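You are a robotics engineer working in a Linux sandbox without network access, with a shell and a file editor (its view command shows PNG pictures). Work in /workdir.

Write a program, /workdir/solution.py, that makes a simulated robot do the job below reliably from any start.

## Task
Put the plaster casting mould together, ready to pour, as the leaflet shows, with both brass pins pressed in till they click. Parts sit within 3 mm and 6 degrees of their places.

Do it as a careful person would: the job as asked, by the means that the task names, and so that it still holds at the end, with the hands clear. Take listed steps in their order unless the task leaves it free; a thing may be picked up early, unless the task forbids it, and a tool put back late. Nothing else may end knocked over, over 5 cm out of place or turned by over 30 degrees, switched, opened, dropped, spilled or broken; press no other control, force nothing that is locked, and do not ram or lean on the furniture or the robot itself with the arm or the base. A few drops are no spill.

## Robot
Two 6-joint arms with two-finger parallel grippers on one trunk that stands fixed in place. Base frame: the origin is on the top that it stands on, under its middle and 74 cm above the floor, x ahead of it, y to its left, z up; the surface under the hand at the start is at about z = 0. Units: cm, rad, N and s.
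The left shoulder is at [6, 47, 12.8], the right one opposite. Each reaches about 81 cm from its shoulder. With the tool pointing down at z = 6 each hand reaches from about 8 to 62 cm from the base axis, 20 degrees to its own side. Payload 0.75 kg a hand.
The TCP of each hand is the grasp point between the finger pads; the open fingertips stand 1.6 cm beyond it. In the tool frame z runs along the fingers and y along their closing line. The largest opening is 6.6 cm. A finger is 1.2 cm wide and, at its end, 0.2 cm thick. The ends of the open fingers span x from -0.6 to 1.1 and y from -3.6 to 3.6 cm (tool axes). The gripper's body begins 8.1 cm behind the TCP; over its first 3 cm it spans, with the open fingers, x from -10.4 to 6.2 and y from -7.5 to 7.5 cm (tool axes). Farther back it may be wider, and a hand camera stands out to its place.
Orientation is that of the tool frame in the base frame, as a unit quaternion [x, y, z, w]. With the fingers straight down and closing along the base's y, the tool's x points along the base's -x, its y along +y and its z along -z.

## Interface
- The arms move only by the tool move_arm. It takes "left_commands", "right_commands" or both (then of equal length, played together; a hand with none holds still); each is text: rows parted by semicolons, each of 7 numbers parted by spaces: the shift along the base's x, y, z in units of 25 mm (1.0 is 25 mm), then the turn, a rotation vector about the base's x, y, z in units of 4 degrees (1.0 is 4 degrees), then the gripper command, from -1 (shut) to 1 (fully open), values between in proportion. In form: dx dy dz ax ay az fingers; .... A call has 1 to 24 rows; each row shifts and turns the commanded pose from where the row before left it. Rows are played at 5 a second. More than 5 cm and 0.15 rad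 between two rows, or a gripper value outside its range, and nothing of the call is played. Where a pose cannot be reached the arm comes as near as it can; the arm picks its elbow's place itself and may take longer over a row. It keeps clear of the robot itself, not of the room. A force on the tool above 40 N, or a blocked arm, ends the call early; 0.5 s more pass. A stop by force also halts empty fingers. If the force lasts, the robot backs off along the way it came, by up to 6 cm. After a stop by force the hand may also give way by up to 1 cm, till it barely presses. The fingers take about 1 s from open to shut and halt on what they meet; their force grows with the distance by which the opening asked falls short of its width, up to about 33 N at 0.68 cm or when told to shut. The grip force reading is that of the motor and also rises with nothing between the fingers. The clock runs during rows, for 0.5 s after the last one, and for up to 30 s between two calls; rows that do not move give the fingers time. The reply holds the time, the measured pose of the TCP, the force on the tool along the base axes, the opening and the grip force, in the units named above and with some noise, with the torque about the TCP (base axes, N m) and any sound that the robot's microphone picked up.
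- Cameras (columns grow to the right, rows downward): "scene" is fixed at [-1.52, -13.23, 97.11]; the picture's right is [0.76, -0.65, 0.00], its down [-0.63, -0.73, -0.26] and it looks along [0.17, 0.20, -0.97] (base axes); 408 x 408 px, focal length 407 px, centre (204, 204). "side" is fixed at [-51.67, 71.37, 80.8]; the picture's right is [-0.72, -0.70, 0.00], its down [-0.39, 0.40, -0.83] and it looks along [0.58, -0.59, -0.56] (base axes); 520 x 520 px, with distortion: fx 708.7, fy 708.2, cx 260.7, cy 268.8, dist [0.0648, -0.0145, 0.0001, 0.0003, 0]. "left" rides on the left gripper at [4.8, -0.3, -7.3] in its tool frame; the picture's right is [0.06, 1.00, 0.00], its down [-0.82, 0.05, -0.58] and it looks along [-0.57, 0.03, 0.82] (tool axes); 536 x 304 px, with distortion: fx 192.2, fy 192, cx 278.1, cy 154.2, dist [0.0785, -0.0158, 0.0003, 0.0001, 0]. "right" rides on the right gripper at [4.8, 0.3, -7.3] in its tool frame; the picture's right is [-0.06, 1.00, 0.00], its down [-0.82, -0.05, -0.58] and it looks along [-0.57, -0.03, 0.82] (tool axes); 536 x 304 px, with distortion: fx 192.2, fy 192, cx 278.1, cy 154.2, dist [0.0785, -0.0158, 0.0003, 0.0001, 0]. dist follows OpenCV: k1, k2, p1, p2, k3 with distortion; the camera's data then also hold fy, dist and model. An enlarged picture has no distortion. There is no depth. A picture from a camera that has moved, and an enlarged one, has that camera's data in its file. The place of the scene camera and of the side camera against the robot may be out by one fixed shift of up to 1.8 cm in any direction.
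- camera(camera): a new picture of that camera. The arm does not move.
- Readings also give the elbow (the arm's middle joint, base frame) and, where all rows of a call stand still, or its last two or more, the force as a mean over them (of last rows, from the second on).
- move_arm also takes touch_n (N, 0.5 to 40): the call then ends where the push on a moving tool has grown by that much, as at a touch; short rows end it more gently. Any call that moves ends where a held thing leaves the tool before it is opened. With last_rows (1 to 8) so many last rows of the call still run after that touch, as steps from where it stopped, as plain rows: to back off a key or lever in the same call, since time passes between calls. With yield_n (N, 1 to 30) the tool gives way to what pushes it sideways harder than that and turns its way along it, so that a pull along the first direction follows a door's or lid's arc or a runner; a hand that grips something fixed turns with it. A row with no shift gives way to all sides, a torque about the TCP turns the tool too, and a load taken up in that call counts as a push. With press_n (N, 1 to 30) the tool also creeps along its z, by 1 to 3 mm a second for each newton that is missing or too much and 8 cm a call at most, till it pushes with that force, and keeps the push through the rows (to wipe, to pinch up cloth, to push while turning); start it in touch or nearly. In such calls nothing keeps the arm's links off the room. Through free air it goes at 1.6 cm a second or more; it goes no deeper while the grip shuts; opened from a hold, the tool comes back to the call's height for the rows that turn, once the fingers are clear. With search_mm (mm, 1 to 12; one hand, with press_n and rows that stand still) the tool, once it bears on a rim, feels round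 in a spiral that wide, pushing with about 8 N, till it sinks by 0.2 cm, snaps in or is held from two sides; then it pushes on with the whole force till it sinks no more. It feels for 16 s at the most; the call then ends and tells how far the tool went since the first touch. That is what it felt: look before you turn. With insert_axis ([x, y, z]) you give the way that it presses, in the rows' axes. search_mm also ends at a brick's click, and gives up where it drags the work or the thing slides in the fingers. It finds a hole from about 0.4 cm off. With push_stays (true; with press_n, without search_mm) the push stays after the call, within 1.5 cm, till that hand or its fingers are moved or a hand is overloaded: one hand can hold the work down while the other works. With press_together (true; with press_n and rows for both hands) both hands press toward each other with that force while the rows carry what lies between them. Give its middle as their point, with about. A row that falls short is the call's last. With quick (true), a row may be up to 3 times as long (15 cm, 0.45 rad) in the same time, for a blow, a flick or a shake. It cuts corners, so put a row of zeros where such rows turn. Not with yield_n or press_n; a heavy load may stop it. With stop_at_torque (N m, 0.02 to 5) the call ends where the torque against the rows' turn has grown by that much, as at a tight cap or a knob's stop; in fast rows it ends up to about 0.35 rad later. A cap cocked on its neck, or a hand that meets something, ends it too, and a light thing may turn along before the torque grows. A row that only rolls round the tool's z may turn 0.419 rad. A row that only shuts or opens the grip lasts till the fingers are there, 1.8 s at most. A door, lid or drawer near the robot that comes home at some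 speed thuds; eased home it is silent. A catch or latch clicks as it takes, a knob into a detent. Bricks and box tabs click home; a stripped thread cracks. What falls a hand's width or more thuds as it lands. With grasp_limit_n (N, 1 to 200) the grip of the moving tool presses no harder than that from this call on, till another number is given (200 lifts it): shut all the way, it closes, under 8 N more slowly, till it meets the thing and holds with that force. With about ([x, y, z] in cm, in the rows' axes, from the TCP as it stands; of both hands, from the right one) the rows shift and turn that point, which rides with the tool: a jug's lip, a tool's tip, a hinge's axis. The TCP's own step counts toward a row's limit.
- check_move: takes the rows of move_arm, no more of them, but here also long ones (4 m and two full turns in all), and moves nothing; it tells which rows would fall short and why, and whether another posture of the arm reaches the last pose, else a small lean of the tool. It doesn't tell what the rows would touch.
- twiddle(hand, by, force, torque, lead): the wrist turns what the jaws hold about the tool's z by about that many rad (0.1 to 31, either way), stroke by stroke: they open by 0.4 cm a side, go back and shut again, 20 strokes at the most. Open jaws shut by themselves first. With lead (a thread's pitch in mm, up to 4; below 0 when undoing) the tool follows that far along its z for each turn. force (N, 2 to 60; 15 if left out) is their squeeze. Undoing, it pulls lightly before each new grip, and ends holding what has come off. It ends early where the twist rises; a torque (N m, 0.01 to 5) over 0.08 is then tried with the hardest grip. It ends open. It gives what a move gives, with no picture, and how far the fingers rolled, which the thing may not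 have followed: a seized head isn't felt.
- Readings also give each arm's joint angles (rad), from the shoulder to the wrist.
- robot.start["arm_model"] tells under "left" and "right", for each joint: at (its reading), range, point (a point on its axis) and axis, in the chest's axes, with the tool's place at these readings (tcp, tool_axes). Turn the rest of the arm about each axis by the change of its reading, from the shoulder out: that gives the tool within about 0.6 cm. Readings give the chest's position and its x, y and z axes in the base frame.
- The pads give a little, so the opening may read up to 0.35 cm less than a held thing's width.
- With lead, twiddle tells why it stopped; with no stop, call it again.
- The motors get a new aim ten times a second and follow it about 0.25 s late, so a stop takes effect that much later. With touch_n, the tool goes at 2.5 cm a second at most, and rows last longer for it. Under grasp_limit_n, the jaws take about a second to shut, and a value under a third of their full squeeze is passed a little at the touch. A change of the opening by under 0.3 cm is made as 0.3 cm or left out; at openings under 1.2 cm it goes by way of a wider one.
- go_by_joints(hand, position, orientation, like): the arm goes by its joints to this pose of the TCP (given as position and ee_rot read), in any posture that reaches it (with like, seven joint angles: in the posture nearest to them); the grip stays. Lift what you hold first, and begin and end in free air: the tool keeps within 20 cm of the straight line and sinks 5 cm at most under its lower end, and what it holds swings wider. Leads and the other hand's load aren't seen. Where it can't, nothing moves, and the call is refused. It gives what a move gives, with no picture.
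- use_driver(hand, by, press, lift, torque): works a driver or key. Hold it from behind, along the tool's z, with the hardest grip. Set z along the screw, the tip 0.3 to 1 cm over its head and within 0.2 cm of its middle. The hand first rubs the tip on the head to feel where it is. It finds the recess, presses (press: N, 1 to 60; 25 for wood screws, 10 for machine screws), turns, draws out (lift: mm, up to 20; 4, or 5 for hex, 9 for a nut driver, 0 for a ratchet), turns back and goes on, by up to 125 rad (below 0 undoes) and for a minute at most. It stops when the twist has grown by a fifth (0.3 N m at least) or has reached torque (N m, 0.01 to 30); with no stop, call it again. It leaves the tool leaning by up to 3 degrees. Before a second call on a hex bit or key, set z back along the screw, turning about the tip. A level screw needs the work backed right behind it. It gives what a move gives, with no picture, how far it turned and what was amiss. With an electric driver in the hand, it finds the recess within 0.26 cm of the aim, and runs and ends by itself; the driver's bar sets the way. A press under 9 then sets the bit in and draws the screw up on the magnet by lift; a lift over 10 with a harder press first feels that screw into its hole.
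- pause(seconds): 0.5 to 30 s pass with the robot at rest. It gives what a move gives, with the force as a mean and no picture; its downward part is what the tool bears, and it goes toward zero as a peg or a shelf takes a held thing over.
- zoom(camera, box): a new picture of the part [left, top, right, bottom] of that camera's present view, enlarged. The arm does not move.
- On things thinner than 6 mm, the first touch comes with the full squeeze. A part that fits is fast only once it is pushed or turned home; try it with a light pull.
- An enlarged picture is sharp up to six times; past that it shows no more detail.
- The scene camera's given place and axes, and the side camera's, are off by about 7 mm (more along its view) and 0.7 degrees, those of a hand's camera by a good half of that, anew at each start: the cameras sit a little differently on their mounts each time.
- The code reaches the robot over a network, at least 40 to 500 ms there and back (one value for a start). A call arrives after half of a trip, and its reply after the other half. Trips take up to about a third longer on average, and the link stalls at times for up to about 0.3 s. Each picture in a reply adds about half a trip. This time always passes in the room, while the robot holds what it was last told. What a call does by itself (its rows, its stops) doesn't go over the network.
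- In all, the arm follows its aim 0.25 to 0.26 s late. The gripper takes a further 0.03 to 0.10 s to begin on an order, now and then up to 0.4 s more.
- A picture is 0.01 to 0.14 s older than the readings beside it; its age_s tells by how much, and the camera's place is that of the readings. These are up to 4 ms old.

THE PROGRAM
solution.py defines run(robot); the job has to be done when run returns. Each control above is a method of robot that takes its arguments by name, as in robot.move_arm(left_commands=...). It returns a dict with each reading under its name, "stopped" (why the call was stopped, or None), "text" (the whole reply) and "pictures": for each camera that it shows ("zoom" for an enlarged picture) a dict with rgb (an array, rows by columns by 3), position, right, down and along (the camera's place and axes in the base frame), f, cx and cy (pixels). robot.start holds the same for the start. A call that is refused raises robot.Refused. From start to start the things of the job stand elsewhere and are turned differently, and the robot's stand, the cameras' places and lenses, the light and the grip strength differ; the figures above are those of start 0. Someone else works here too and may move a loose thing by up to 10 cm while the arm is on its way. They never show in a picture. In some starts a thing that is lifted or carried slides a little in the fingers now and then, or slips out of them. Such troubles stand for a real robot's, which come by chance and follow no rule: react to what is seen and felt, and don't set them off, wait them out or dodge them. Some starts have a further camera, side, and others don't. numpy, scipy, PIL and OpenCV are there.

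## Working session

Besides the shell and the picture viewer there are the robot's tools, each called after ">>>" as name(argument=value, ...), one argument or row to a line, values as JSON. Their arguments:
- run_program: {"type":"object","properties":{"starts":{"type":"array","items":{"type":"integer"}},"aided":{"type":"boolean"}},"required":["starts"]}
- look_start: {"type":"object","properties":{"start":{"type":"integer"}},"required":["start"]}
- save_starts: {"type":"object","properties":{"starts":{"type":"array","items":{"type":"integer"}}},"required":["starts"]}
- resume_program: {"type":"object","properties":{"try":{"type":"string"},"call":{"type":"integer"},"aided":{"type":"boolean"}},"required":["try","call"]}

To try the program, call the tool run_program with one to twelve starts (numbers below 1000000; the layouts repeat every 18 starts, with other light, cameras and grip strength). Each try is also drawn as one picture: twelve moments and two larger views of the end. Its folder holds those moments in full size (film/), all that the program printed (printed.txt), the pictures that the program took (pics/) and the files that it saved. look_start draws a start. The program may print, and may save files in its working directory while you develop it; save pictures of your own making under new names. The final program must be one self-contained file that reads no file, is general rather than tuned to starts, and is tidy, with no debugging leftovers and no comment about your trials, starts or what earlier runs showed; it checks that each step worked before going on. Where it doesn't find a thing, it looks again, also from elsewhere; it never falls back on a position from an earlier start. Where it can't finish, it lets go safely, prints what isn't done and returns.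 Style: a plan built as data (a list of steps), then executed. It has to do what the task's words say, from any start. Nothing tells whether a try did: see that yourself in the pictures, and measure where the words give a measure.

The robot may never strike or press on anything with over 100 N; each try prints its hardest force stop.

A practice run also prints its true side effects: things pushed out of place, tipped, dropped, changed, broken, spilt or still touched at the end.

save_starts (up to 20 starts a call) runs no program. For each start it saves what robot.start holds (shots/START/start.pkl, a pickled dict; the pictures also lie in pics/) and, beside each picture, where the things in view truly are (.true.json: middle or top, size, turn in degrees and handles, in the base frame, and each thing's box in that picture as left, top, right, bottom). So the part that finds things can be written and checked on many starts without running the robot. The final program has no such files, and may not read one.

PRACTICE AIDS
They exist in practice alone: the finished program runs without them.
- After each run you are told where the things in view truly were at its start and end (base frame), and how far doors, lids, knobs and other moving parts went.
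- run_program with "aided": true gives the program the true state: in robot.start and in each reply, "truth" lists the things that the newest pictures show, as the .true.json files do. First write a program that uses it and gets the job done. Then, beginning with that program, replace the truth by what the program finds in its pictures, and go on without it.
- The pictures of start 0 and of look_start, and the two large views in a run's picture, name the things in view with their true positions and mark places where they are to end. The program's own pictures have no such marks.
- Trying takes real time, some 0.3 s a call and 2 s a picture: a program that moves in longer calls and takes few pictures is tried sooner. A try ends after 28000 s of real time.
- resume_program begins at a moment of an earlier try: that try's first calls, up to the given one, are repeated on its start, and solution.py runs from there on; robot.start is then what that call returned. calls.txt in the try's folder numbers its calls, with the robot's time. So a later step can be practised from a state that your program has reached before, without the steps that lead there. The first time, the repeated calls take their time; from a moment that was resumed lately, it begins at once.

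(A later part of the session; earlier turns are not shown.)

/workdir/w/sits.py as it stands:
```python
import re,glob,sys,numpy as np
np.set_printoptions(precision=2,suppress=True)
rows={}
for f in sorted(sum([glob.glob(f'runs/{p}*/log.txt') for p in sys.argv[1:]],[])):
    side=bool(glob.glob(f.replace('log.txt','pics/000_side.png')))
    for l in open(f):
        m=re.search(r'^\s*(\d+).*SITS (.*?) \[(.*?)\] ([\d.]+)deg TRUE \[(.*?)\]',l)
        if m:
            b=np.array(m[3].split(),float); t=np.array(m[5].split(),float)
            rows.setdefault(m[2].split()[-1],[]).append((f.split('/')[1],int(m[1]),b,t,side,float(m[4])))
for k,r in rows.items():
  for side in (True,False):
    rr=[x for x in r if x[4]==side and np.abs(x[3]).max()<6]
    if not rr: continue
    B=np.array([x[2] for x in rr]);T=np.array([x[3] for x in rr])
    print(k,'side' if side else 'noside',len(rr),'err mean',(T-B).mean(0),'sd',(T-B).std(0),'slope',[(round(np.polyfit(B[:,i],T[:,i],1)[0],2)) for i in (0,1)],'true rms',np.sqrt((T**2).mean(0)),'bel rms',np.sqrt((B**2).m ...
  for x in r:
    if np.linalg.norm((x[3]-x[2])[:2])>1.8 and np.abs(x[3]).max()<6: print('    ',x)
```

>>> run_program(
  starts=[313,333,338,339,348,349,351,336,337,340,343,346],
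  aided=true,
)

```text
start 313: the program ran to its end; ended at 1232 s after 708 calls; force stops 0; side effects: none; picture: runs/031_start313/film.png
truly, at the start (base frame, cm): mould foot middle [55.8, -6.4, 2.6], turned 89.0 degrees; mould half middle [69.2, 11.7, 5.6], turned -59.0 degrees; seam clamp middle [52.8, -22.8, 3.2], turned -52.0 degrees; mould half middle [63.7, -30.4, 6.3], turned -88.0 degrees; seam clamp middle [39.7, -44.4, 1.6], turned -84.0 degrees; plaster collar middle [52.8, 7.6, 2.8], turned 3.0 degrees; slip funnel middle [41.3, 9.0, 3.6], turned -98.0 degrees; locating pin middle [46.7, -11.7, 1.8], turned -23.0 degrees; locating pin middle [42.2, -13.2, 3.4], turned 89.0 degrees; mould leaflet middle [24.5, -1.0, 13.3], turned 83.0 degrees; mould ware board middle [51.8, -6.3, 1.9], turned 89.0 degrees; blue towel middle [32.3, -54.1, 1.9], its own corners [[26.6, -62.3, 0.1], [21.6, -47.6, 0.2], [31.2, -46.6, 2.9], [43.7, -58.1, 0.1]], 25% lying open; teal t-shirt middle [38.2, 41.5, 3.5], its own corners (two of the hem, then the upper outer ends) [[46.2, 40.9, 0.2], [38.3, 38.9, 0.1], [36.4, 51.3, 0.1], [44.2, 34.2, 0.3]], the middle of its top edge [28.9, 46.7, 0.2], 18% lying open
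truly, at the end (base frame, cm): mould foot middle [55.8, -6.4, 2.6], turned 89.0 degrees; mould half middle [55.7, -9.9, 9.1], turned -91.0 degrees; seam clamp middle [50.6, -6.3, 7.8], turned -92.0 degrees; mould half middle [55.9, -2.9, 9.1], turned 89.0 degrees; seam clamp middle [61.1, -6.6, 7.8], turned 89.0 degrees; plaster collar middle [55.8, -6.5, 15.1], turned 45.0 degrees; slip funnel middle [55.9, -6.5, 17.1], turned -170.0 degrees; locating pin middle [55.7, -11.8, 4.6], turned -153.0 degrees; locating pin middle [55.9, -1.0, 4.6], turned 15.0 degrees; blue towel middle [32.3, -54.1, 1.9], its own corners [[26.6, -62.3, 0.1], [21.6, -47.6, 0.2], [31.2, -46.6, 2.9], [43.7, -58.1, 0.1]], 25% lying open; folded teal t-shirt middle [54.5, 66.8, 3.1], turned 91.0 degrees; teal t-shirt middle [38.2, 41.5, 3.5], its own corners (two of the hem, then the upper outer ends) [[46.2, 40.9, 0.2], [38.3, 38.9, 0.1], [36.4, 51.3, 0.1], [44.2, 34.2, 0.3]], the middle of its top edge [28.9, 46.7, 0.2], 18% lying open; folded teal t-shirt middle [53.7, 66.3, 1.0], turned 89.0 degrees
Looking afresh, since the right arm was stopped: stopped in row 8 (right hand): the held thing left the tool; the commanded pose is now the measured one
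The mould is together and ready to pour.
cpu 106

start 333: the program ran to its end; ended at 1037 s after 667 calls; force stops 0; side effects: none; picture: runs/031_start333/film.png
truly, at the start (base frame, cm): mould foot middle [56.9, -7.4, 2.6], turned 88.0 degrees; mould half middle [65.3, 17.4, 6.3], turned 0.0 degrees; seam clamp middle [40.6, -38.0, 3.2], turned -16.0 degrees; mould half middle [46.4, -29.0, 6.3], turned -134.0 degrees; seam clamp middle [59.5, -39.9, 3.2], turned -164.0 degrees; plaster collar middle [67.8, 5.1, 2.4], turned 95.0 degrees; slip funnel middle [50.6, 12.4, 3.6], turned -4.0 degrees; locating pin middle [41.1, 14.9, 1.8], turned 44.0 degrees; locating pin middle [39.0, -3.7, 0.6], turned 177.0 degrees; folded teal t-shirt middle [54.6, 66.8, 3.1], turned 91.0 degrees; folded teal t-shirt middle [53.7, 66.3, 1.0], turned 89.0 degrees; teal t-shirt middle [38.2, 41.5, 3.5], its own corners (two of the hem, then the upper outer ends) [[46.2, 40.9, 0.2], [38.3, 38.9, 0.1], [36.4, 51.3, 0.1], [44.2, 34.1, 0.3]], the middle of its top edge [28.9, 46.7, 0.2], 18% lying open; mould leaflet middle [23.0, 2.0, 13.3], turned 90.0 degrees; mould ware board middle [52.9, -7.2, 1.9], turned 88.0 degrees; blue towel middle [32.2, -54.1, 1.9], its own corners [[26.6, -62.3, 0.1], [21.6, -47.6, 0.2], [31.2, -46.6, 2.9], [43.7, -58.1, 0.1]], 25% lying open
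truly, at the end (base frame, cm): mould foot middle [56.9, -7.4, 2.6], turned 88.0 degrees; mould half middle [56.8, -10.8, 9.1], turned -93.0 degrees; seam clamp middle [62.0, -7.5, 7.8], turned 87.0 degrees; mould half middle [57.1, -3.8, 9.1], turned 87.0 degrees; seam clamp middle [51.8, -7.0, 7.8], turned -92.0 degrees; plaster collar middle [57.0, -7.3, 15.1], turned 66.0 degrees; slip funnel middle [56.9, -7.3, 17.1], turned 0.0 degrees; locating pin middle [57.1, -2.0, 4.6], turned 149.0 degrees; locating pin middle [56.7, -12.8, 4.6], turned 148.0 degrees; blue towel middle [32.2, -54.1, 1.9], its own corners [[26.6, -62.3, 0.1], [21.6, -47.6, 0.2], [31.2, -46.6, 2.9], [43.7, -58.1, 0.1]], 25% lying open; teal t-shirt middle [38.2, 41.5, 3.5], its own corners (two of the hem, then the upper outer ends) [[46.2, 40.9, 0.2], [38.3, 38.9, 0.1], [36.4, 51.3, 0.1], [44.2, 34.1, 0.3]], the middle of its top edge [28.9, 46.7, 0.2], 18% lying open
The mould is together and ready to pour.
cpu 89

start 338: the program ran to its end; ended at 1040 s after 659 calls; force stops 0; side effects: none; picture: runs/031_start338/film.png
truly, at the start (base frame, cm): mould foot middle [55.6, -8.0, 2.6], turned 90.0 degrees; mould half middle [61.6, 14.9, 6.3], turned -37.0 degrees; seam clamp middle [43.5, -38.8, 3.2], turned -117.0 degrees; mould half middle [52.9, -26.2, 6.3], turned 82.0 degrees; seam clamp middle [41.4, -29.4, 3.2], turned 47.0 degrees; plaster collar middle [43.0, 16.5, 2.8], turned -94.0 degrees; slip funnel middle [50.8, 12.3, 3.6], turned -85.0 degrees; locating pin middle [41.2, -3.8, 1.8], turned -71.0 degrees; locating pin middle [38.9, -7.1, 1.8], turned 38.0 degrees; mould leaflet middle [25.2, -0.6, 13.3], turned 90.0 degrees; mould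 ware board middle [51.6, -8.0, 1.9], turned 90.0 degrees; blue towel middle [32.2, -54.1, 1.9], its own corners [[26.6, -62.3, 0.1], [21.6, -47.6, 0.2], [31.2, -46.6, 2.9], [43.7, -58.1, 0.1]], 25% lying open; teal t-shirt middle [38.2, 41.5, 3.5], its own corners (two of the hem, then the upper outer ends) [[46.2, 40.9, 0.2], [38.3, 38.9, 0.1], [36.4, 51.3, 0.1], [44.2, 34.1, 0.3]], the middle of its top edge [28.9, 46.7, 0.2], 18% lying open
truly, at the end (base frame, cm): mould foot middle [55.5, -8.1, 2.6], turned 89.0 degrees; mould half middle [55.5, -11.6, 9.1], turned -91.0 degrees; seam clamp middle [50.4, -8.1, 7.8], turned 88.0 degrees; mould half middle [55.6, -4.6, 9.1], turned 89.0 degrees; seam clamp middle [60.5, -8.1, 7.8], turned 89.0 degrees; plaster collar middle [55.5, -8.2, 15.1], turned -22.0 degrees; slip funnel middle [55.5, -8.1, 17.1], turned -21.0 degrees; locating pin middle [55.6, -2.7, 4.6], turned -107.0 degrees; locating pin middle [55.5, -13.5, 4.6], turned 149.0 degrees; blue towel middle [32.2, -54.1, 1.9], its own corners [[26.6, -62.3, 0.1], [21.6, -47.6, 0.2], [31.2, -46.6, 2.9], [43.7, -58.1, 0.1]], 25% lying open; folded teal t-shirt middle [54.6, 66.8, 3.1], turned 91.0 degrees; teal t-shirt middle [38.2, 41.5, 3.5], its own corners (two of the hem, then the upper outer ends) [[46.2, 40.9, 0.2], [38.3, 38.9, 0.1], [36.4, 51.3, 0.1], [44.2, 34.1, 0.3]], the middle of its top edge [28.9, 46.7, 0.2], 18% lying open; folded teal t-shirt middle [53.7, 66.3, 1.0], turned 89.0 degrees
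Looking afresh, since something is in the way of the right hand
The mould is together and ready to pour.
cpu 93

start 339: the program ran to its end; ended at 1292 s after 789 calls; force stops 0; side effects: none; picture: runs/031_start339/film.png
truly, at the start (base frame, cm): mould foot middle [55.5, -8.7, 2.6], turned 87.0 degrees; mould half middle [57.6, 16.6, 6.3], turned 34.0 degrees; seam clamp middle [49.8, -26.8, 3.2], turned -97.0 degrees; mould half middle [60.2, -41.0, 6.3], turned -90.0 degrees; seam clamp middle [54.7, -31.2, 3.2], turned 58.0 degrees; plaster collar middle [62.0, 4.3, 2.8], turned -127.0 degrees; slip funnel middle [44.8, 7.0, 3.6], turned -162.0 degrees; locating pin middle [51.2, 1.6, 1.8], turned -35.0 degrees; locating pin middle [45.8, -11.5, 1.8], turned -44.0 degrees; mould leaflet middle [21.8, -11.6, 13.3], turned 99.0 degrees; folded teal t-shirt middle [54.6, 66.8, 3.1], turned 91.0 degrees; folded teal t-shirt middle [53.7, 66.3, 1.0], turned 89.0 degrees; teal t-shirt middle [38.2, 41.5, 3.5], its own corners (two of the hem, then the upper outer ends) [[46.2, 40.9, 0.2], [38.3, 38.9, 0.1], [36.4, 51.3, 0.1], [44.2, 34.1, 0.3]], the middle of its top edge [28.9, 46.7, 0.2], 18% lying open; mould ware board middle [51.5, -8.5, 1.9], turned 87.0 degrees; blue towel middle [32.2, -54.1, 1.9], its own corners [[26.6, -62.3, 0.1], [21.6, -47.6, 0.2], [31.2, -46.6, 2.9], [43.7, -58.1, 0.1]], 25% lying open
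truly, at the end (base frame, cm): mould foot middle [55.6, -8.6, 2.6], turned 87.0 degrees; mould half middle [55.5, -12.1, 9.1], turned -92.0 degrees; seam clamp middle [60.8, -8.9, 7.8], turned -93.0 degrees; mould half middle [55.9, -5.2, 9.1], turned 88.0 degrees; seam clamp middle [50.6, -8.4, 7.8], turned 88.0 degrees; plaster collar middle [55.7, -8.8, 15.1], turned -115.0 degrees; slip funnel middle [55.6, -8.8, 17.1], turned -26.0 degrees; locating pin middle [55.4, -14.0, 4.6], turned -135.0 degrees; locating pin middle [55.8, -3.2, 4.6], turned -106.0 degrees; blue towel middle [32.2, -54.1, 1.9], its own corners [[26.6, -62.3, 0.1], [21.6, -47.6, 0.2], [31.2, -46.6, 2.9], [43.7, -58.1, 0.1]], 25% lying open; folded teal t-shirt middle [54.6, 66.8, 3.1], turned 91.0 degrees; teal t-shirt middle [38.2, 41.5, 3.5], its own corners (two of the hem, then the upper outer ends) [[46.2, 40.9, 0.2], [38.3, 38.9, 0.1], [36.4, 51.3, 0.1], [44.2, 34.1, 0.3]], the middle of its top edge [28.9, 46.7, 0.2], 18% lying open; folded teal t-shirt middle [53.7, 66.3, 1.0], turned 89.0 degrees
The mould is together and ready to pour.
cpu 199

start 348: the program ran to its end; ended at 1870 s after 1099 calls; force stops 0; side effects: none; picture: runs/031_start348/film.png
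truly, at the start (base frame, cm): mould foot middle [55.5, -7.8, 2.6], turned 90.0 degrees; mould half middle [61.3, 8.2, 6.3], turned -128.0 degrees; seam clamp middle [41.6, -26.2, 3.2], turned -166.0 degrees; mould half middle [61.0, -32.7, 6.3], turned -152.0 degrees; seam clamp middle [39.9, -47.0, 0.9], turned -25.0 degrees; plaster collar middle [46.2, 10.2, 2.8], turned 0.0 degrees; slip funnel middle [39.3, -14.1, 3.6], turned 19.0 degrees; locating pin middle [35.4, -14.0, 0.6], turned 63.0 degrees; locating pin middle [43.9, 16.3, 1.8], turned 39.0 degrees; mould leaflet middle [22.6, -2.5, 13.3], turned 91.0 degrees; mould ware board middle [51.5, -7.8, 1.9], turned 90.0 degrees; blue towel middle [32.3, -54.2, 1.9], its own corners [[26.6, -62.3, 0.1], [21.6, -47.6, 0.2], [31.1, -46.7, 2.8], [43.7, -58.5, 0.1]], 26% lying open; teal t-shirt middle [38.2, 41.5, 3.5], its own corners (two of the hem, then the upper outer ends) [[46.2, 40.9, 0.2], [38.3, 38.9, 0.1], [36.4, 51.3, 0.1], [44.2, 34.1, 0.3]], the middle of its top edge [28.9, 46.7, 0.2], 18% lying open
truly, at the end (base frame, cm): mould foot middle [55.5, -7.9, 2.6], turned 90.0 degrees; mould half middle [55.5, -11.4, 9.1], turned -91.0 degrees; seam clamp middle [50.3, -7.8, 7.8], turned -91.0 degrees; mould half middle [55.5, -4.4, 9.1], turned 89.0 degrees; seam clamp middle [60.7, -7.9, 7.8], turned -91.0 degrees; plaster collar middle [55.6, -7.9, 15.1], turned 1.0 degrees; slip funnel middle [55.6, -7.9, 17.1], turned -22.0 degrees; locating pin middle [55.4, -13.3, 4.6], turned 147.0 degrees; locating pin middle [55.5, -2.5, 4.6], turned 165.0 degrees; blue towel middle [32.3, -54.2, 1.9], its own corners [[26.6, -62.3, 0.1], [21.6, -47.6, 0.2], [31.1, -46.6, 2.8], [43.7, -58.6, 0.2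]], 26% lying open; teal t-shirt middle [38.2, 41.5, 3.5], its own corners (two of the hem, then the upper outer ends) [[46.2, 40.9, 0.2], [38.3, 38.9, 0.1], [36.4, 51.3, 0.1], [44.2, 34.1, 0.3]], the middle of its top edge [28.9, 46.7, 0.2], 18% lying open
Looking afresh, since the left arm was stopped: stopped in row 7 (left hand): the held thing left the tool; the commanded pose is now the measured one
Looking afresh, since no way was found to bring the second pin
Looking afresh, since no way was found to bring the second pin
Looking afresh, since no way was found to bring the second pin
Looking afresh, since no way was found to bring the second pin
Looking afresh, since the fingers did not get the pin
Looking afresh, since the fingers did not get the pin
Looking afresh, since the fingers did not get the pin
Looking afresh, since the funnel cannot be put in as it is held
Looking afresh, since the funnel cannot be put in as it is held
The mould is together and ready to pour.
cpu 240

start 349: the program ran to its end; ended at 1274 s after 822 calls; force stops 2, the hardest at 40 N; side effects: none; picture: runs/031_start349/film.png
truly, at the start (base frame, cm): mould foot middle [55.8, -6.4, 2.6], turned 89.0 degrees; mould half middle [69.2, 11.7, 5.6], turned -59.0 degrees; seam clamp middle [52.8, -22.8, 3.2], turned -52.0 degrees; mould half middle [63.7, -30.4, 6.3], turned -88.0 degrees; seam clamp middle [39.7, -44.5, 1.6], turned -84.0 degrees; plaster collar middle [52.8, 7.6, 2.8], turned 3.0 degrees; slip funnel middle [41.4, 9.0, 3.6], turned -98.0 degrees; locating pin middle [46.7, -11.7, 1.8], turned -23.0 degrees; locating pin middle [42.2, -13.2, 3.4], turned 89.0 degrees; folded teal t-shirt middle [54.6, 66.8, 3.1], turned 91.0 degrees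; folded teal t-shirt middle [53.7, 66.3, 1.0], turned 89.0 degrees; teal t-shirt middle [38.2, 41.5, 3.5], its own corners (two of the hem, then the upper outer ends) [[46.2, 40.9, 0.2], [38.3, 38.9, 0.1], [36.4, 51.3, 0.1], [44.2, 34.1, 0.3]], the middle of its top edge [28.9, 46.7, 0.2], 18% lying open; blue towel middle [32.2, -54.1, 1.9], its own corners [[26.6, -62.3, 0.1], [21.6, -47.6, 0.2], [31.2, -46.6, 2.9], [43.7, -58.1, 0.1]], 25% lying open; mould ware board middle [51.8, -6.3, 1.9], turned 89.0 degrees
truly, at the end (base frame, cm): mould foot middle [55.8, -6.4, 2.6], turned 89.0 degrees; mould half middle [55.7, -9.8, 9.1], turned -91.0 degrees; seam clamp middle [50.6, -6.2, 7.8], turned -90.0 degrees; mould half middle [55.8, -2.8, 9.1], turned 89.0 degrees; seam clamp middle [61.0, -6.4, 7.8], turned 88.0 degrees; plaster collar middle [55.7, -6.4, 15.1], turned 45.0 degrees; slip funnel middle [55.7, -6.3, 17.1], turned 86.0 degrees; locating pin middle [55.7, -11.8, 4.6], turned -166.0 degrees; locating pin middle [55.8, -1.0, 4.6], turned 2.0 degrees; blue towel middle [32.2, -54.1, 1.9], its own corners [[26.6, -62.3, 0.1], [21.6, -47.6, 0.2], [31.2, -46.6, 2.9], [43.7, -58.1, 0.1]], 25% lying open; folded teal t-shirt middle [54.6, 66.8, 3.1], turned 91.0 degrees; teal t-shirt middle [38.2, 41.5, 3.5], its own corners (two of the hem, then the upper outer ends) [[46.2, 40.9, 0.2], [38.3, 38.9, 0.1], [36.4, 51.3, 0.1], [44.2, 34.1, 0.3]], the middle of its top edge [28.9, 46.7, 0.2], 18% lying open; folded teal t-shirt middle [53.7, 66.3, 1.0], turned 89.0 degrees
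Looking afresh, since the right arm was stopped: stopped in row 3 (right hand): the force on the tool passed its limit at 40 N (the readings are from after the stop); the commanded pose is now the measured one
Looking afresh, since the right arm was stopped: stopped in row 3 (right hand): the force on the tool passed its limit at 40 N (the readings are from after the stop); the commanded pose is now the measured one
Looking afresh, since the right arm was stopped: stopped in row 7 (right hand): the held thing left the tool; the commanded pose is now the measured one
The mould is together and ready to pour.
cpu 103

start 351: the program ran to its end; ended at 1218 s after 792 calls; force stops 0; side effects: none; picture: runs/031_start351/film.png
truly, at the start (base frame, cm): mould foot middle [56.9, -7.3, 2.6], turned 88.0 degrees; mould half middle [65.3, 17.4, 6.3], turned 0.0 degrees; seam clamp middle [40.6, -38.0, 3.2], turned -16.0 degrees; mould half middle [46.4, -29.0, 6.3], turned -134.0 degrees; seam clamp middle [59.5, -39.9, 3.2], turned -164.0 degrees; plaster collar middle [67.8, 5.1, 2.4], turned 95.0 degrees; slip funnel middle [50.6, 12.4, 3.6], turned -3.0 degrees; locating pin middle [41.1, 14.9, 1.8], turned 44.0 degrees; locating pin middle [39.0, -3.7, 0.6], turned 177.0 degrees; mould leaflet middle [23.0, 2.1, 13.3], turned 90.0 degrees; mould ware board middle [52.9, -7.2, 1.9], turned 88.0 degrees; blue towel middle [32.3, -54.1, 1.9], its own corners [[26.6, -62.3, 0.1], [21.6, -47.6, 0.2], [31.2, -46.6, 2.9], [43.7, -58.1, 0.1]], 25% lying open; teal t-shirt middle [38.2, 41.5, 3.5], its own corners (two of the hem, then the upper outer ends) [[46.2, 40.9, 0.2], [38.3, 38.9, 0.1], [36.4, 51.3, 0.1], [44.2, 34.2, 0.3]], the middle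 of its top edge [28.9, 46.7, 0.2], 18% lying open
truly, at the end (base frame, cm): mould foot middle [56.9, -7.3, 2.6], turned 88.0 degrees; mould half middle [56.8, -10.7, 9.1], turned -91.0 degrees; seam clamp middle [61.9, -7.3, 7.8], turned 90.0 degrees; mould half middle [57.0, -3.7, 9.1], turned 89.0 degrees; seam clamp middle [51.7, -7.2, 7.8], turned -90.0 degrees; plaster collar middle [56.9, -7.3, 15.1], turned 64.0 degrees; slip funnel middle [56.8, -7.3, 17.1], turned -16.0 degrees; locating pin middle [57.1, -1.9, 4.6], turned 163.0 degrees; locating pin middle [56.7, -12.7, 4.6], turned -171.0 degrees; blue towel middle [32.3, -54.1, 1.9], its own corners [[26.6, -62.3, 0.1], [21.6, -47.6, 0.2], [31.2, -46.6, 2.9], [43.7, -58.1, 0.1]], 25% lying open; teal t-shirt middle [38.2, 41.5, 3.5], its own corners (two of the hem, then the upper outer ends) [[46.2, 40.9, 0.2], [38.3, 38.9, 0.1], [36.4, 51.3, 0.1], [44.2, 34.2, 0.3]], the middle of its top edge [28.9, 46.7, 0.2], 18% lying open
Looking afresh, since the left arm cannot go straight there
Looking afresh, since the funnel cannot be put in as it is held
The mould is together and ready to pour.
cpu 102

start 336: the program ran to its end; ended at 1215 s after 636 calls; force stops 0; side effects: none; picture: runs/031_start336/film.png
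truly, at the start (base frame, cm): mould foot middle [17.0, 2.4, 2.6], turned -13.0 degrees; mould half middle [14.4, -25.6, 6.3], turned 96.0 degrees; seam clamp middle [29.6, 19.8, 3.2], turned -125.0 degrees; mould half middle [19.4, 19.1, 6.3], turned 11.0 degrees; seam clamp middle [13.2, 34.3, 1.6], turned 122.0 degrees; plaster collar middle [27.0, -21.5, 2.8], turned -90.0 degrees; slip funnel middle [18.4, -16.5, 3.6], turned -73.0 degrees; locating pin middle [27.6, -15.0, 1.8], turned -141.0 degrees; locating pin middle [4.1, -12.4, 0.6], turned -171.0 degrees; mould leaflet middle [46.2, -12.6, 13.3], turned -92.0 degrees; mould ware board middle [19.0, -2.5, 1.9], turned -90.0 degrees; blue towel middle [37.7, 44.1, 1.9], its own corners [[43.4, 52.3, 0.1], [48.4, 37.6, 0.2], [38.8, 36.6, 2.9], [26.3, 48.1, 0.1]], 25% lying open
truly, at the end (base frame, cm): mould foot middle [16.9, 2.5, 2.6], turned -13.0 degrees; mould half middle [13.5, 3.2, 9.1], turned 167.0 degrees; seam clamp middle [15.8, -2.5, 7.8], turned 167.0 degrees; mould half middle [20.3, 1.7, 9.1], turned -14.0 degrees; seam clamp middle [18.1, 7.5, 7.8], turned -14.0 degrees; plaster collar middle [16.9, 2.5, 15.1], turned 169.0 degrees; slip funnel middle [16.9, 2.5, 17.1], turned -147.0 degrees; locating pin middle [22.2, 1.3, 4.6], turned 2.0 degrees; locating pin middle [11.7, 3.6, 4.6], turned 30.0 degrees; teal t-shirt middle [31.8, -51.5, 3.5], its own corners (two of the hem, then the upper outer ends) [[23.8, -50.9, 0.2], [31.7, -48.9, 0.1], [33.6, -61.3, 0.1], [25.8, -44.2, 0.3]], the middle of its top edge [41.1, -56.7, 0.2], 18% lying open; blue towel middle [37.7, 44.1, 1.9], its own corners [[43.4, 52.3, 0.1], [48.4, 37.6, 0.2], [38.8, 36.6, 2.9], [26.3, 48.1, 0.1]],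 25% lying open; folded teal t-shirt middle [15.5, -76.8, 3.1], turned -89.0 degrees; folded teal t-shirt middle [16.3, -76.3, 1.0], turned -91.0 degrees
Looking afresh, since the left arm was stopped: it fell short
The mould is together and ready to pour.
cpu 114

start 337: the program ran to its end; ended at 1001 s after 639 calls; force stops 0; side effects: none; picture: runs/031_start337/film.png
truly, at the start (base frame, cm): mould foot middle [15.8, -2.3, 2.6], turned -91.0 degrees; mould half middle [14.6, -24.8, 6.3], turned -91.0 degrees; seam clamp middle [30.4, 22.8, 3.2], turned 54.0 degrees; mould half middle [16.5, 23.6, 6.3], turned 124.0 degrees; seam clamp middle [4.2, 12.0, 1.6], turned -162.0 degrees; plaster collar middle [11.1, -16.1, 2.8], turned 102.0 degrees; slip funnel middle [33.7, -10.1, 2.5], turned -98.0 degrees; locating pin middle [22.8, -14.4, 1.8], turned 67.0 degrees; locating pin middle [16.5, -17.1, 1.8], turned -128.0 degrees; mould leaflet middle [48.4, -4.3, 13.3], turned -93.0 degrees; mould ware board middle [19.8, -2.3, 1.9], turned -91.0 degrees; blue towel middle [37.7, 44.1, 1.9], its own corners [[43.4, 52.3, 0.1], [48.4, 37.6, 0.2], [38.8, 36.6, 2.9], [26.3, 48.1, 0.1]], 25% lying open; teal t-shirt middle [31.8, -51.5, 3.5], its own corners (two of the hem, then the upper outer ends) [[23.8, -50.9, 0.2], [31.7, -48.9, 0.1], [33.6, -61.3, 0.1], [25.8, -44.1, 0.3]], the middle of its top edge [41.1, -56.7, 0.2], 18% lying open
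truly, at the end (base frame, cm): mould foot middle [15.8, -2.3, 2.6], turned -91.0 degrees; mould half middle [15.7, -5.7, 9.1], turned -91.0 degrees; seam clamp middle [10.7, -2.2, 7.8], turned -91.0 degrees; mould half middle [15.8, 1.3, 9.1], turned 89.0 degrees; seam clamp middle [20.8, -2.3, 7.8], turned -91.0 degrees; plaster collar middle [15.6, -2.2, 15.1], turned 120.0 degrees; slip funnel middle [15.6, -2.2, 17.1], turned -54.0 degrees; locating pin middle [15.8, 3.1, 4.6], turned -31.0 degrees; locating pin middle [15.7, -7.7, 4.6], turned 85.0 degrees; teal t-shirt middle [31.8, -51.5, 3.5], its own corners (two of the hem, then the upper outer ends) [[23.8, -50.9, 0.2], [31.7, -48.9, 0.1], [33.6, -61.3, 0.1], [25.8, -44.1, 0.3]], the middle of its top edge [41.1, -56.7, 0.2], 18% lying open; blue towel middle [37.7, 44.1, 1.9], its own corners [[43.4, 52.3, 0.1], [48.4, 37.6, 0.2], [38.8, 36.6, 2.9], [26.3, 48.1, 0.1]], 25% lying open
The mould is together and ready to pour.
cpu 92

start 340: the program ran to its end; ended at 1145 s after 698 calls; force stops 0; side effects: none; picture: runs/031_start340/film.png
truly, at the start (base frame, cm): mould foot middle [15.0, -2.5, 2.6], turned -90.0 degrees; mould half middle [12.0, -26.8, 6.3], turned 15.0 degrees; seam clamp middle [11.5, 12.9, 3.2], turned 112.0 degrees; mould half middle [8.1, 26.1, 6.3], turned -57.0 degrees; seam clamp middle [22.9, 33.5, 2.0], turned 99.0 degrees; plaster collar middle [29.7, -22.5, 2.8], turned 138.0 degrees; slip funnel middle [14.8, -15.1, 3.6], turned -172.0 degrees; locating pin middle [20.2, -15.2, 1.8], turned 171.0 degrees; locating pin middle [21.0, -24.6, 1.8], turned 153.0 degrees; mould leaflet middle [47.7, -5.8, 13.3], turned -93.0 degrees;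 mould ware board middle [19.0, -2.5, 1.9], turned -90.0 degrees; blue towel middle [37.7, 44.1, 1.9], its own corners [[43.4, 52.3, 0.1], [48.4, 37.6, 0.2], [38.8, 36.6, 2.9], [26.3, 48.1, 0.1]], 25% lying open; teal t-shirt middle [31.8, -51.5, 3.5], its own corners (two of the hem, then the upper outer ends) [[23.8, -50.9, 0.2], [31.7, -48.9, 0.1], [33.6, -61.3, 0.1], [25.8, -44.2, 0.3]], the middle of its top edge [41.1, -56.7, 0.2], 18% lying open
truly, at the end (base frame, cm): mould foot middle [15.0, -2.4, 2.6], turned -90.0 degrees; mould half middle [15.0, 1.1, 9.1], turned 90.0 degrees; seam clamp middle [20.1, -2.4, 7.8], turned 90.0 degrees; mould half middle [15.0, -5.9, 9.1], turned -90.0 degrees; seam clamp middle [9.9, -2.4, 7.8], turned -90.0 degrees; plaster collar middle [15.0, -2.5, 15.1], turned -57.0 degrees; slip funnel middle [15.0, -2.5, 17.1], turned -178.0 degrees; locating pin middle [15.0, 3.0, 4.6], turned 35.0 degrees; locating pin middle [15.0, -7.8, 4.6], turned 119.0 degrees; teal t-shirt middle [31.8, -51.5, 3.5], its own corners (two of the hem, then the upper outer ends) [[23.8, -50.9, 0.2], [31.7, -48.9, 0.1], [33.6, -61.3, 0.1], [25.8, -44.2, 0.3]], the middle of its top edge [41.1, -56.7, 0.2], 18% lying open; blue towel middle [37.7, 44.1, 1.9], its own corners [[43.4, 52.3, 0.1], [48.4, 37.6, 0.2], [38.8, 36.6, 2.9], [26.3, 48.1, 0.1]], 25% lying open; folded teal t-shirt middle [15.5, -76.8, 3.1], turned -89.0 degrees; folded teal t-shirt middle [16.3, -76.3, 1.0], turned -91.0 degrees
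Looking afresh, since the right arm was stopped: stopped in row 4 (right hand): the held thing left the tool; the commanded pose is now the measured one
Looking afresh, since the right arm was stopped: stopped in row 6 (right hand): the held thing left the tool; the commanded pose is now the measured one
Looking afresh, since the right arm was stopped: stopped in row 9 (right hand): the held thing left the tool; the commanded pose is now the measured one
The mould is together and ready to pour.
cpu 97

start 343: the program ran to its end; ended at 1182 s after 680 calls; force stops 0; side effects: none; picture: runs/031_start343/film.png
truly, at the start (base frame, cm): mould foot middle [15.0, -2.5, 2.6], turned -90.0 degrees; mould half middle [3.3, -26.1, 5.8], turned -134.0 degrees; seam clamp middle [2.9, 24.1, 1.6], turned 26.0 degrees; mould half middle [5.5, 15.9, 6.3], turned -65.0 degrees; seam clamp middle [24.2, 21.6, 3.2], turned -9.0 degrees; plaster collar middle [26.1, -18.8, 2.8], turned -171.0 degrees; slip funnel middle [29.2, -26.2, 3.6], turned -174.0 degrees; locating pin middle [24.8, 3.2, 1.8], turned -95.0 degrees; locating pin middle [31.3, -18.2, 1.8], turned 111.0 degrees; mould leaflet middle [45.2, -7.2, 13.3], turned -91.0 degrees; mould ware board middle [19.0, -2.5, 1.9], turned -90.0 degrees; blue towel middle [37.7, 44.1, 1.9], its own corners [[43.4, 52.3, 0.1], [48.4, 37.6, 0.2], [38.8, 36.6, 2.9], [26.3, 48.1, 0.1]], 25% lying open; teal t-shirt middle [31.8, -51.5, 3.5], its own corners (two of the hem, then the upper outer ends) [[23.8, -50.9, 0.2], [31.7, -48.9, 0.1], [33.6, -61.3, 0.1], [25.8, -44.2, 0.3]], the middle of its top edge [41.1, -56.7, 0.2], 18% lying open
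truly, at the end (base frame, cm): mould foot middle [15.0, -2.5, 2.6], turned -90.0 degrees; mould half middle [15.0, 1.0, 9.1], turned 90.0 degrees; seam clamp middle [20.1, -2.4, 7.8], turned 91.0 degrees; mould half middle [14.9, -6.0, 9.1], turned -90.0 degrees; seam clamp middle [9.9, -2.4, 7.8], turned -90.0 degrees; plaster collar middle [15.0, -2.5, 15.1], turned -57.0 degrees; slip funnel middle [15.0, -2.5, 17.1], turned -145.0 degrees; locating pin middle [15.0, 2.9, 4.6], turned 64.0 degrees; locating pin middle [15.0, -7.9, 4.6], turned -48.0 degrees; teal t-shirt middle [31.8, -51.5, 3.5], its own corners (two of the hem, then the upper outer ends) [[23.8, -50.9, 0.2], [31.7, -48.9, 0.1], [33.6, -61.3, 0.1], [25.8, -44.2, 0.3]], the middle of its top edge [41.1, -56.7, 0.2], 18% lying open; blue towel middle [37.7, 44.1, 1.9], its own corners [[43.4, 52.3, 0.1], [48.4, 37.6, 0.2], [38.8, 36.6, 2.9], [26.3, 48.1, 0.1]], 25% lying open; folded teal t-shirt middle [15.5, -76.8, 3.1], turned -89.0 degrees; folded teal t-shirt middle [16.3, -76.3, 1.0], turned -91.0 degrees
The mould is together and ready to pour.
cpu 103

start 346: the program ran to its end; ended at 1183 s after 726 calls; force stops 0; side effects: none; picture: runs/031_start346/film.png
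truly, at the start (base frame, cm): mould foot middle [15.6, -11.3, 2.6], turned -91.0 degrees; mould half middle [14.0, -25.0, 6.3], turned -90.0 degrees; seam clamp middle [7.2, 25.9, 3.2], turned -175.0 degrees; mould half middle [17.3, 25.5, 6.3], turned 130.0 degrees; seam clamp middle [31.8, 34.2, 1.6], turned -4.0 degrees; plaster collar middle [29.7, -19.5, 2.8], turned -96.0 degrees; slip funnel middle [27.5, -11.0, 4.2], turned -90.0 degrees; locating pin middle [19.4, 3.9, 1.8], turned 138.0 degrees; locating pin middle [8.1, 0.2, 1.8], turned -167.0 degrees; mould leaflet middle [49.2, 3.4, 13.3], turned -87.0 degrees; mould ware board middle [19.0, -2.5, 1.9], turned -90.0 degrees; blue towel middle [37.7, 44.1, 1.9], its own corners [[43.4, 52.3, 0.1], [48.4, 37.6, 0.2], [38.8, 36.6, 2.9], [26.3, 48.1, 0.1]], 25% lying open
truly, at the end (base frame, cm): mould foot middle [15.6, -11.2, 2.6], turned -91.0 degrees; mould half middle [15.7, -7.6, 9.1], turned 90.0 degrees; seam clamp middle [10.6, -11.0, 7.8], turned -92.0 degrees; mould half middle [15.5, -14.6, 9.1], turned -91.0 degrees; seam clamp middle [20.7, -11.2, 7.8], turned 90.0 degrees; plaster collar middle [15.7, -11.2, 15.1], turned 35.0 degrees; slip funnel middle [15.6, -11.2, 17.1], turned 153.0 degrees; locating pin middle [15.8, -5.8, 4.6], turned 72.0 degrees; locating pin middle [15.5, -16.6, 4.7], turned 43.0 degrees; teal t-shirt middle [31.8, -51.5, 3.5], its own corners (two of the hem, then the upper outer ends) [[23.8, -50.9, 0.2], [31.7, -48.9, 0.1], [33.6, -61.3, 0.1], [25.8, -44.1, 0.3]], the middle of its top edge [41.1, -56.7, 0.2], 18% lying open; blue towel middle [37.7, 44.1, 1.9], its own corners [[43.4, 52.3, 0.1], [48.4, 37.6, 0.2], [38.8, 36.6, 2.9], [26.3, 48.1,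 0.1]], 25% lying open; folded teal t-shirt middle [15.5, -76.8, 3.1], turned -89.0 degrees
Looking afresh, since the right arm was stopped: stopped in row 4 (right hand): the held thing left the tool; the commanded pose is now the measured one
Looking afresh, since the right arm was stopped: stopped in row 9 (right hand): the held thing left the tool; the commanded pose is now the measured one
Looking afresh, since the left arm was stopped: stopped in row 7 (left hand): the held thing left the tool; the commanded pose is now the measured one
The mould is together and ready to pour.
cpu 126
```

```bash
cd /workdir; python3 w/sits.py 031 2>/dev/null; for r in runs/031_*; do echo $r $(grep -c CLICK $r/log.txt) clicks; done; echo; grep -n -E "CLICK|SITS.*pin|> press" runs/031_start346/log.txt | cut -c1-330; echo; grep -n -B14 "TROUBLE the right arm was stopped: stopped in row 3" runs/031_start349/log.txt | cut -c1-420; echo; grep -n -B12 "TROUBLE something" runs/031_start338/log.txt | cut -c1-420
```

```text
pin side 37 err mean [-0.    0.17 -0.15] sd [0.45 0.49 0.38] slope [np.float64(0.06), np.float64(0.83)] true rms [0.37 0.55 2.73] bel rms [0.27 0.25 2.93]
half side 24 err mean [-0.01  0.   -0.08] sd [0.54 0.6  0.28] slope [np.float64(0.98), np.float64(0.69)] true rms [0.79 0.74 0.  ] bel rms [0.59 0.68 0.29]
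clamp side 24 err mean [0.22 0.03 0.49] sd [0.64 0.73 0.61] slope [np.float64(1.19), np.float64(0.74)] true rms [0.96 0.96 0.71] bel rms [0.53 0.88 0.44]
     ('031_start333', 542, array([-0.2, -0.7,  0.3]), array([1., 1., 1.]), True, 0.6)
collar side 12 err mean [-0.08  0.12 -0.44] sd [0.57 0.43 0.61] slope [np.float64(1.01), np.float64(1.04)] true rms [0.82 1.   0.71] bel rms [0.56 0.88 0.26]
funnel side 12 err mean [ 0.12  0.09 -0.47] sd [0.54 0.78 0.33] slope [np.float64(1.01), np.float64(0.46)] true rms [0.82 0.76 0.  ] bel rms [0.62 0.64 0.57]
     ('031_start333', 659, array([ 0. , -0.6,  0.4]), array([ 1.,  1., -0.]), True, 0.4)
runs/031_start313 2 clicks
runs/031_start333 2 clicks
runs/031_start336 2 clicks
runs/031_start337 2 clicks
runs/031_start338 2 clicks
runs/031_start339 2 clicks
runs/031_start340 2 clicks
runs/031_start343 2 clicks
runs/031_start346 2 clicks
runs/031_start348 2 clicks
runs/031_start349 2 clicks
runs/031_start351 2 clicks

146:  89  180.6     SITS first pin [ 0.4 -0.2  5. ] 0.2deg TRUE [-0.  0.  5.] t1 footerr [ 0. -1. -1.]
148:  89  180.6   > press pin@[15.8 -5.9  5. ]
156: 110  219.3     push 1.60 lim 33 -> 0.96 CLICK -1,0,-1.8|0,1,2 -1,-0,-3.1|0,0,2 -1,0,-4.0|0,1,3 -0,0,-4.2|0,1,5 -1,1,-4.7|1,3,9 -0,1,-4.9|1,2,10 0,-1,-9.6|0,1,11 -0,-1,-9.4|1,2,2
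157: 112  222.9   SITS first pin [0. 0. 0.] 0.0deg TRUE [-0.  0.  0.] t1 footerr [ 0. -1. -1.]
226: 208  366.3     SITS second pin [0.5 0.2 5.5] 0.4deg TRUE [-0. -0.  5.] t1 footerr [-0. -2. -1.]
228: 208  366.3   > press pin@[ 15.5 -16.7   5.1]
235: 222  395.3     push 1.65 lim 33 -> 0.78 CLICK 0,1,-2.1|-0,0,2 1,1,-3.0|-0,0,6 1,2,-3.1|-0,0,7 1,1,-4.0|-0,-1,9 1,1,-4.1|1,-1,11 1,0,-7.8|-0,1,10 1,0,-7.5|-1,-2,-1
236: 224  398.9   SITS second pin [0. 0. 0.] 0.0deg TRUE [-1. -0.  1.] t1 footerr [ 0. -2. -1.]

172- 129  247.1       identify pin [55.1 -1.3  4. ] 0.00
173- 130  247.1       o80 scene foot True q0.90 seen0.51 d1 mm [ 0.  -0.1  0.4] deg [-0.1 -0.   0. ] sd [0.2 0.2 0.9]
174- 130  247.1       o81 scene pin True q0.74 seen0.66 d1 mm [-0.2 -0.4  0.5] deg [ 0.  -0.1 -0. ] sd [0.4 0.3 1.3]
175- 131  247.1       o82 side foot True q0.92 seen0.92 d1 mm [-0.1 -0.1 -0. ] deg [ 0.1 -0.   0.1] sd [0.5 0.9 1.3]
176- 131  247.1       o83 side pin True q0.89 seen0.30 d0 mm [-0.1 -0.  -0.3] deg [ 0.1 -0.2 -0. ] sd [0.6 0.9 1.2]
177- 131  247.1     SITS first pin [-1.3  0.3  1.3] 0.2deg TRUE [-0.  1.  0.] t2 footerr [-7. -3. -0.]
178- 131  247.1 > advance first pin
179- 131  247.1   > press pin@[55.1 -1.4  4.7]
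180- 131  247.1     > travel right P([54.7 -2.  11.7] z[ 0.34  0.35 -0.87] x[0.89 0.18 0.42]) 0.00
181- 132  250.8       jaws 0.00 -> 0.0
182- 133  252.1       jaws 0.00 -> 0.0
183- 134  252.1     o84 right foot True q0.95 seen0.33 d0 mm [ 0.2 -0.   0.1] deg [-0.   0.   0.1] sd [0.2 0.2 0.3]
184- 137  256.5     settle 3 calls miss mm [ 0.7  0.5 -0.3] 0.3deg
185- 149  270.9     TEXT stopped in row 3 (right hand): the force on the tool passed its limit at 40 N (the readings are from after the stop); the commanded pose is now the measured one
186: 149  270.9     TROUBLE the right arm was stopped: stopped in row 3 (right hand): the force on the tool passed its limit at 40 N (the readings are from after the stop); the commanded pose is now the measured one
--
197- 160  283.0     o91 scene clamp True q0.81 seen1.00 d0 mm [-0.1 -0.   0. ] deg [-0.1  0.   0.1] sd [0.4 0.4 0.9]
198- 160  283.0     o92 scene pin True q0.65 seen0.66 d0 mm [-0.1  0.1 -0.1] deg [ 0. -0. -0.] sd [0.4 0.3 1. ]
199- 160  283.0     o93 scene pin False q0.02 seen1.00 d0 mm [ 0. -0. -0.] deg [-0. -0. -0.] sd [0.4 0.4 0.8]
200- 160  283.0     > forget pin@[ 46.  -12.1   1.8]
201- 160  283.0     identify pin [44.6 -9.3  0.8] 0.81
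202- 160  283.0     o94 scene pin True q0.83 seen0.41 d0 mm [ 0.4 -0.2 -0.7] deg [ 0.1 -0.  -0.9] sd [2.8 1.4 9.3]
203- 160  283.0     adopt pin@[44.6 -9.4  1.1] tilt 90
204- 160  283.0 > advance first pin
205- 160  283.0   > press pin@[55.1 -1.4  4.7]
206- 160  283.0     > travel right P([54.7 -2.  11.6] z[ 0.34  0.35 -0.87] x[0.89 0.18 0.42]) 0.00
207- 162  294.7       jaws 0.00 -> 0.0
208- 163  294.7     o95 right foot True q0.96 seen0.34 d0 mm [-0.4  0.  -0.5] deg [-0.1  0.1  0.1] sd [0.2 0.3 0.5]
209- 172  306.3     settle 9 calls miss mm [ 0.  -0.2  0. ] 0.7deg
210- 183  319.6     TEXT stopped in row 3 (right hand): the force on the tool passed its limit at 40 N (the readings are from after the stop); the commanded pose is now the measured one
211: 183  319.6     TROUBLE the right arm was stopped: stopped in row 3 (right hand): the force on the tool passed its limit at 40 N (the readings are from after the stop); the commanded pose is now the measured one

181- 137  254.2     TEXT heard: snap
182- 138  256.6     push 1.97 lim 33 -> 1.20 CLICK 0,1,-1.7|1,1,5 0,1,-1.7|2,2,6 -1,1,-4.6|1,1,7 -1,2,-5.9|3,4,9 -1,2,-6.0|3,3,9 -1,2,-7.0|-0,0,11 -2,2,-7.1|3,3,12 -3,4,-7.8|0,1,15 -3,4,-7.9|-1,-1,15 -3,4,-8.0|4,4,19 -4,4,-8.2|-5,-3,18 -3,4,-8.5|3,3,25 -3,4,-12.0|8,8,28 -4,4,-10.9|-1,-1,-0
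183- 140  260.3   SITS first pin [0. 0. 0.] 0.0deg TRUE [-0.  0.  0.] t177 footerr [-0. -0.  0.]
184- 140  260.3 > advance second pin
185- 140  260.3   > make_sure pin@[38.9 -7.1  1.8]
186- 140  260.3   > pick T(pin@[38.9 -7.1  1.8] cost 10.6 right lean 60 w1.2 )
187- 140  260.3     > travel right P([41.  -9.8  7.2] z[-0.29  0.39 -0.87] x[-0.54  0.68  0.49]) 2.10
188- 144  276.9       jaws 2.10 -> 2.09
189- 145  276.9     o75 right pin True q0.78 seen1.00 d0 mm [ 0.1 -0.1 -0.6] deg [-0.1 -0.4  0.3] sd [0.4 0.4 1. ]
190- 145  276.9     o75 right foot True q0.65 seen0.05 d1 mm [ 0.4 -0.4 -0.2] deg [-0.1 -0.1  0.1] sd [0.3 0.3 0.4]
191- 148  281.8     settle 3 calls miss mm [-0.9 -0.4 -1.3] 0.2deg
192- 149  281.8     o76 right pin True q0.82 seen1.00 d1 mm [-0.2 -0.2 -0.4] deg [ 0.3 -0.1 -1. ] sd [0.2 0.3 0.8]
193: 155  290.2     TROUBLE something is in the way of the right hand
```

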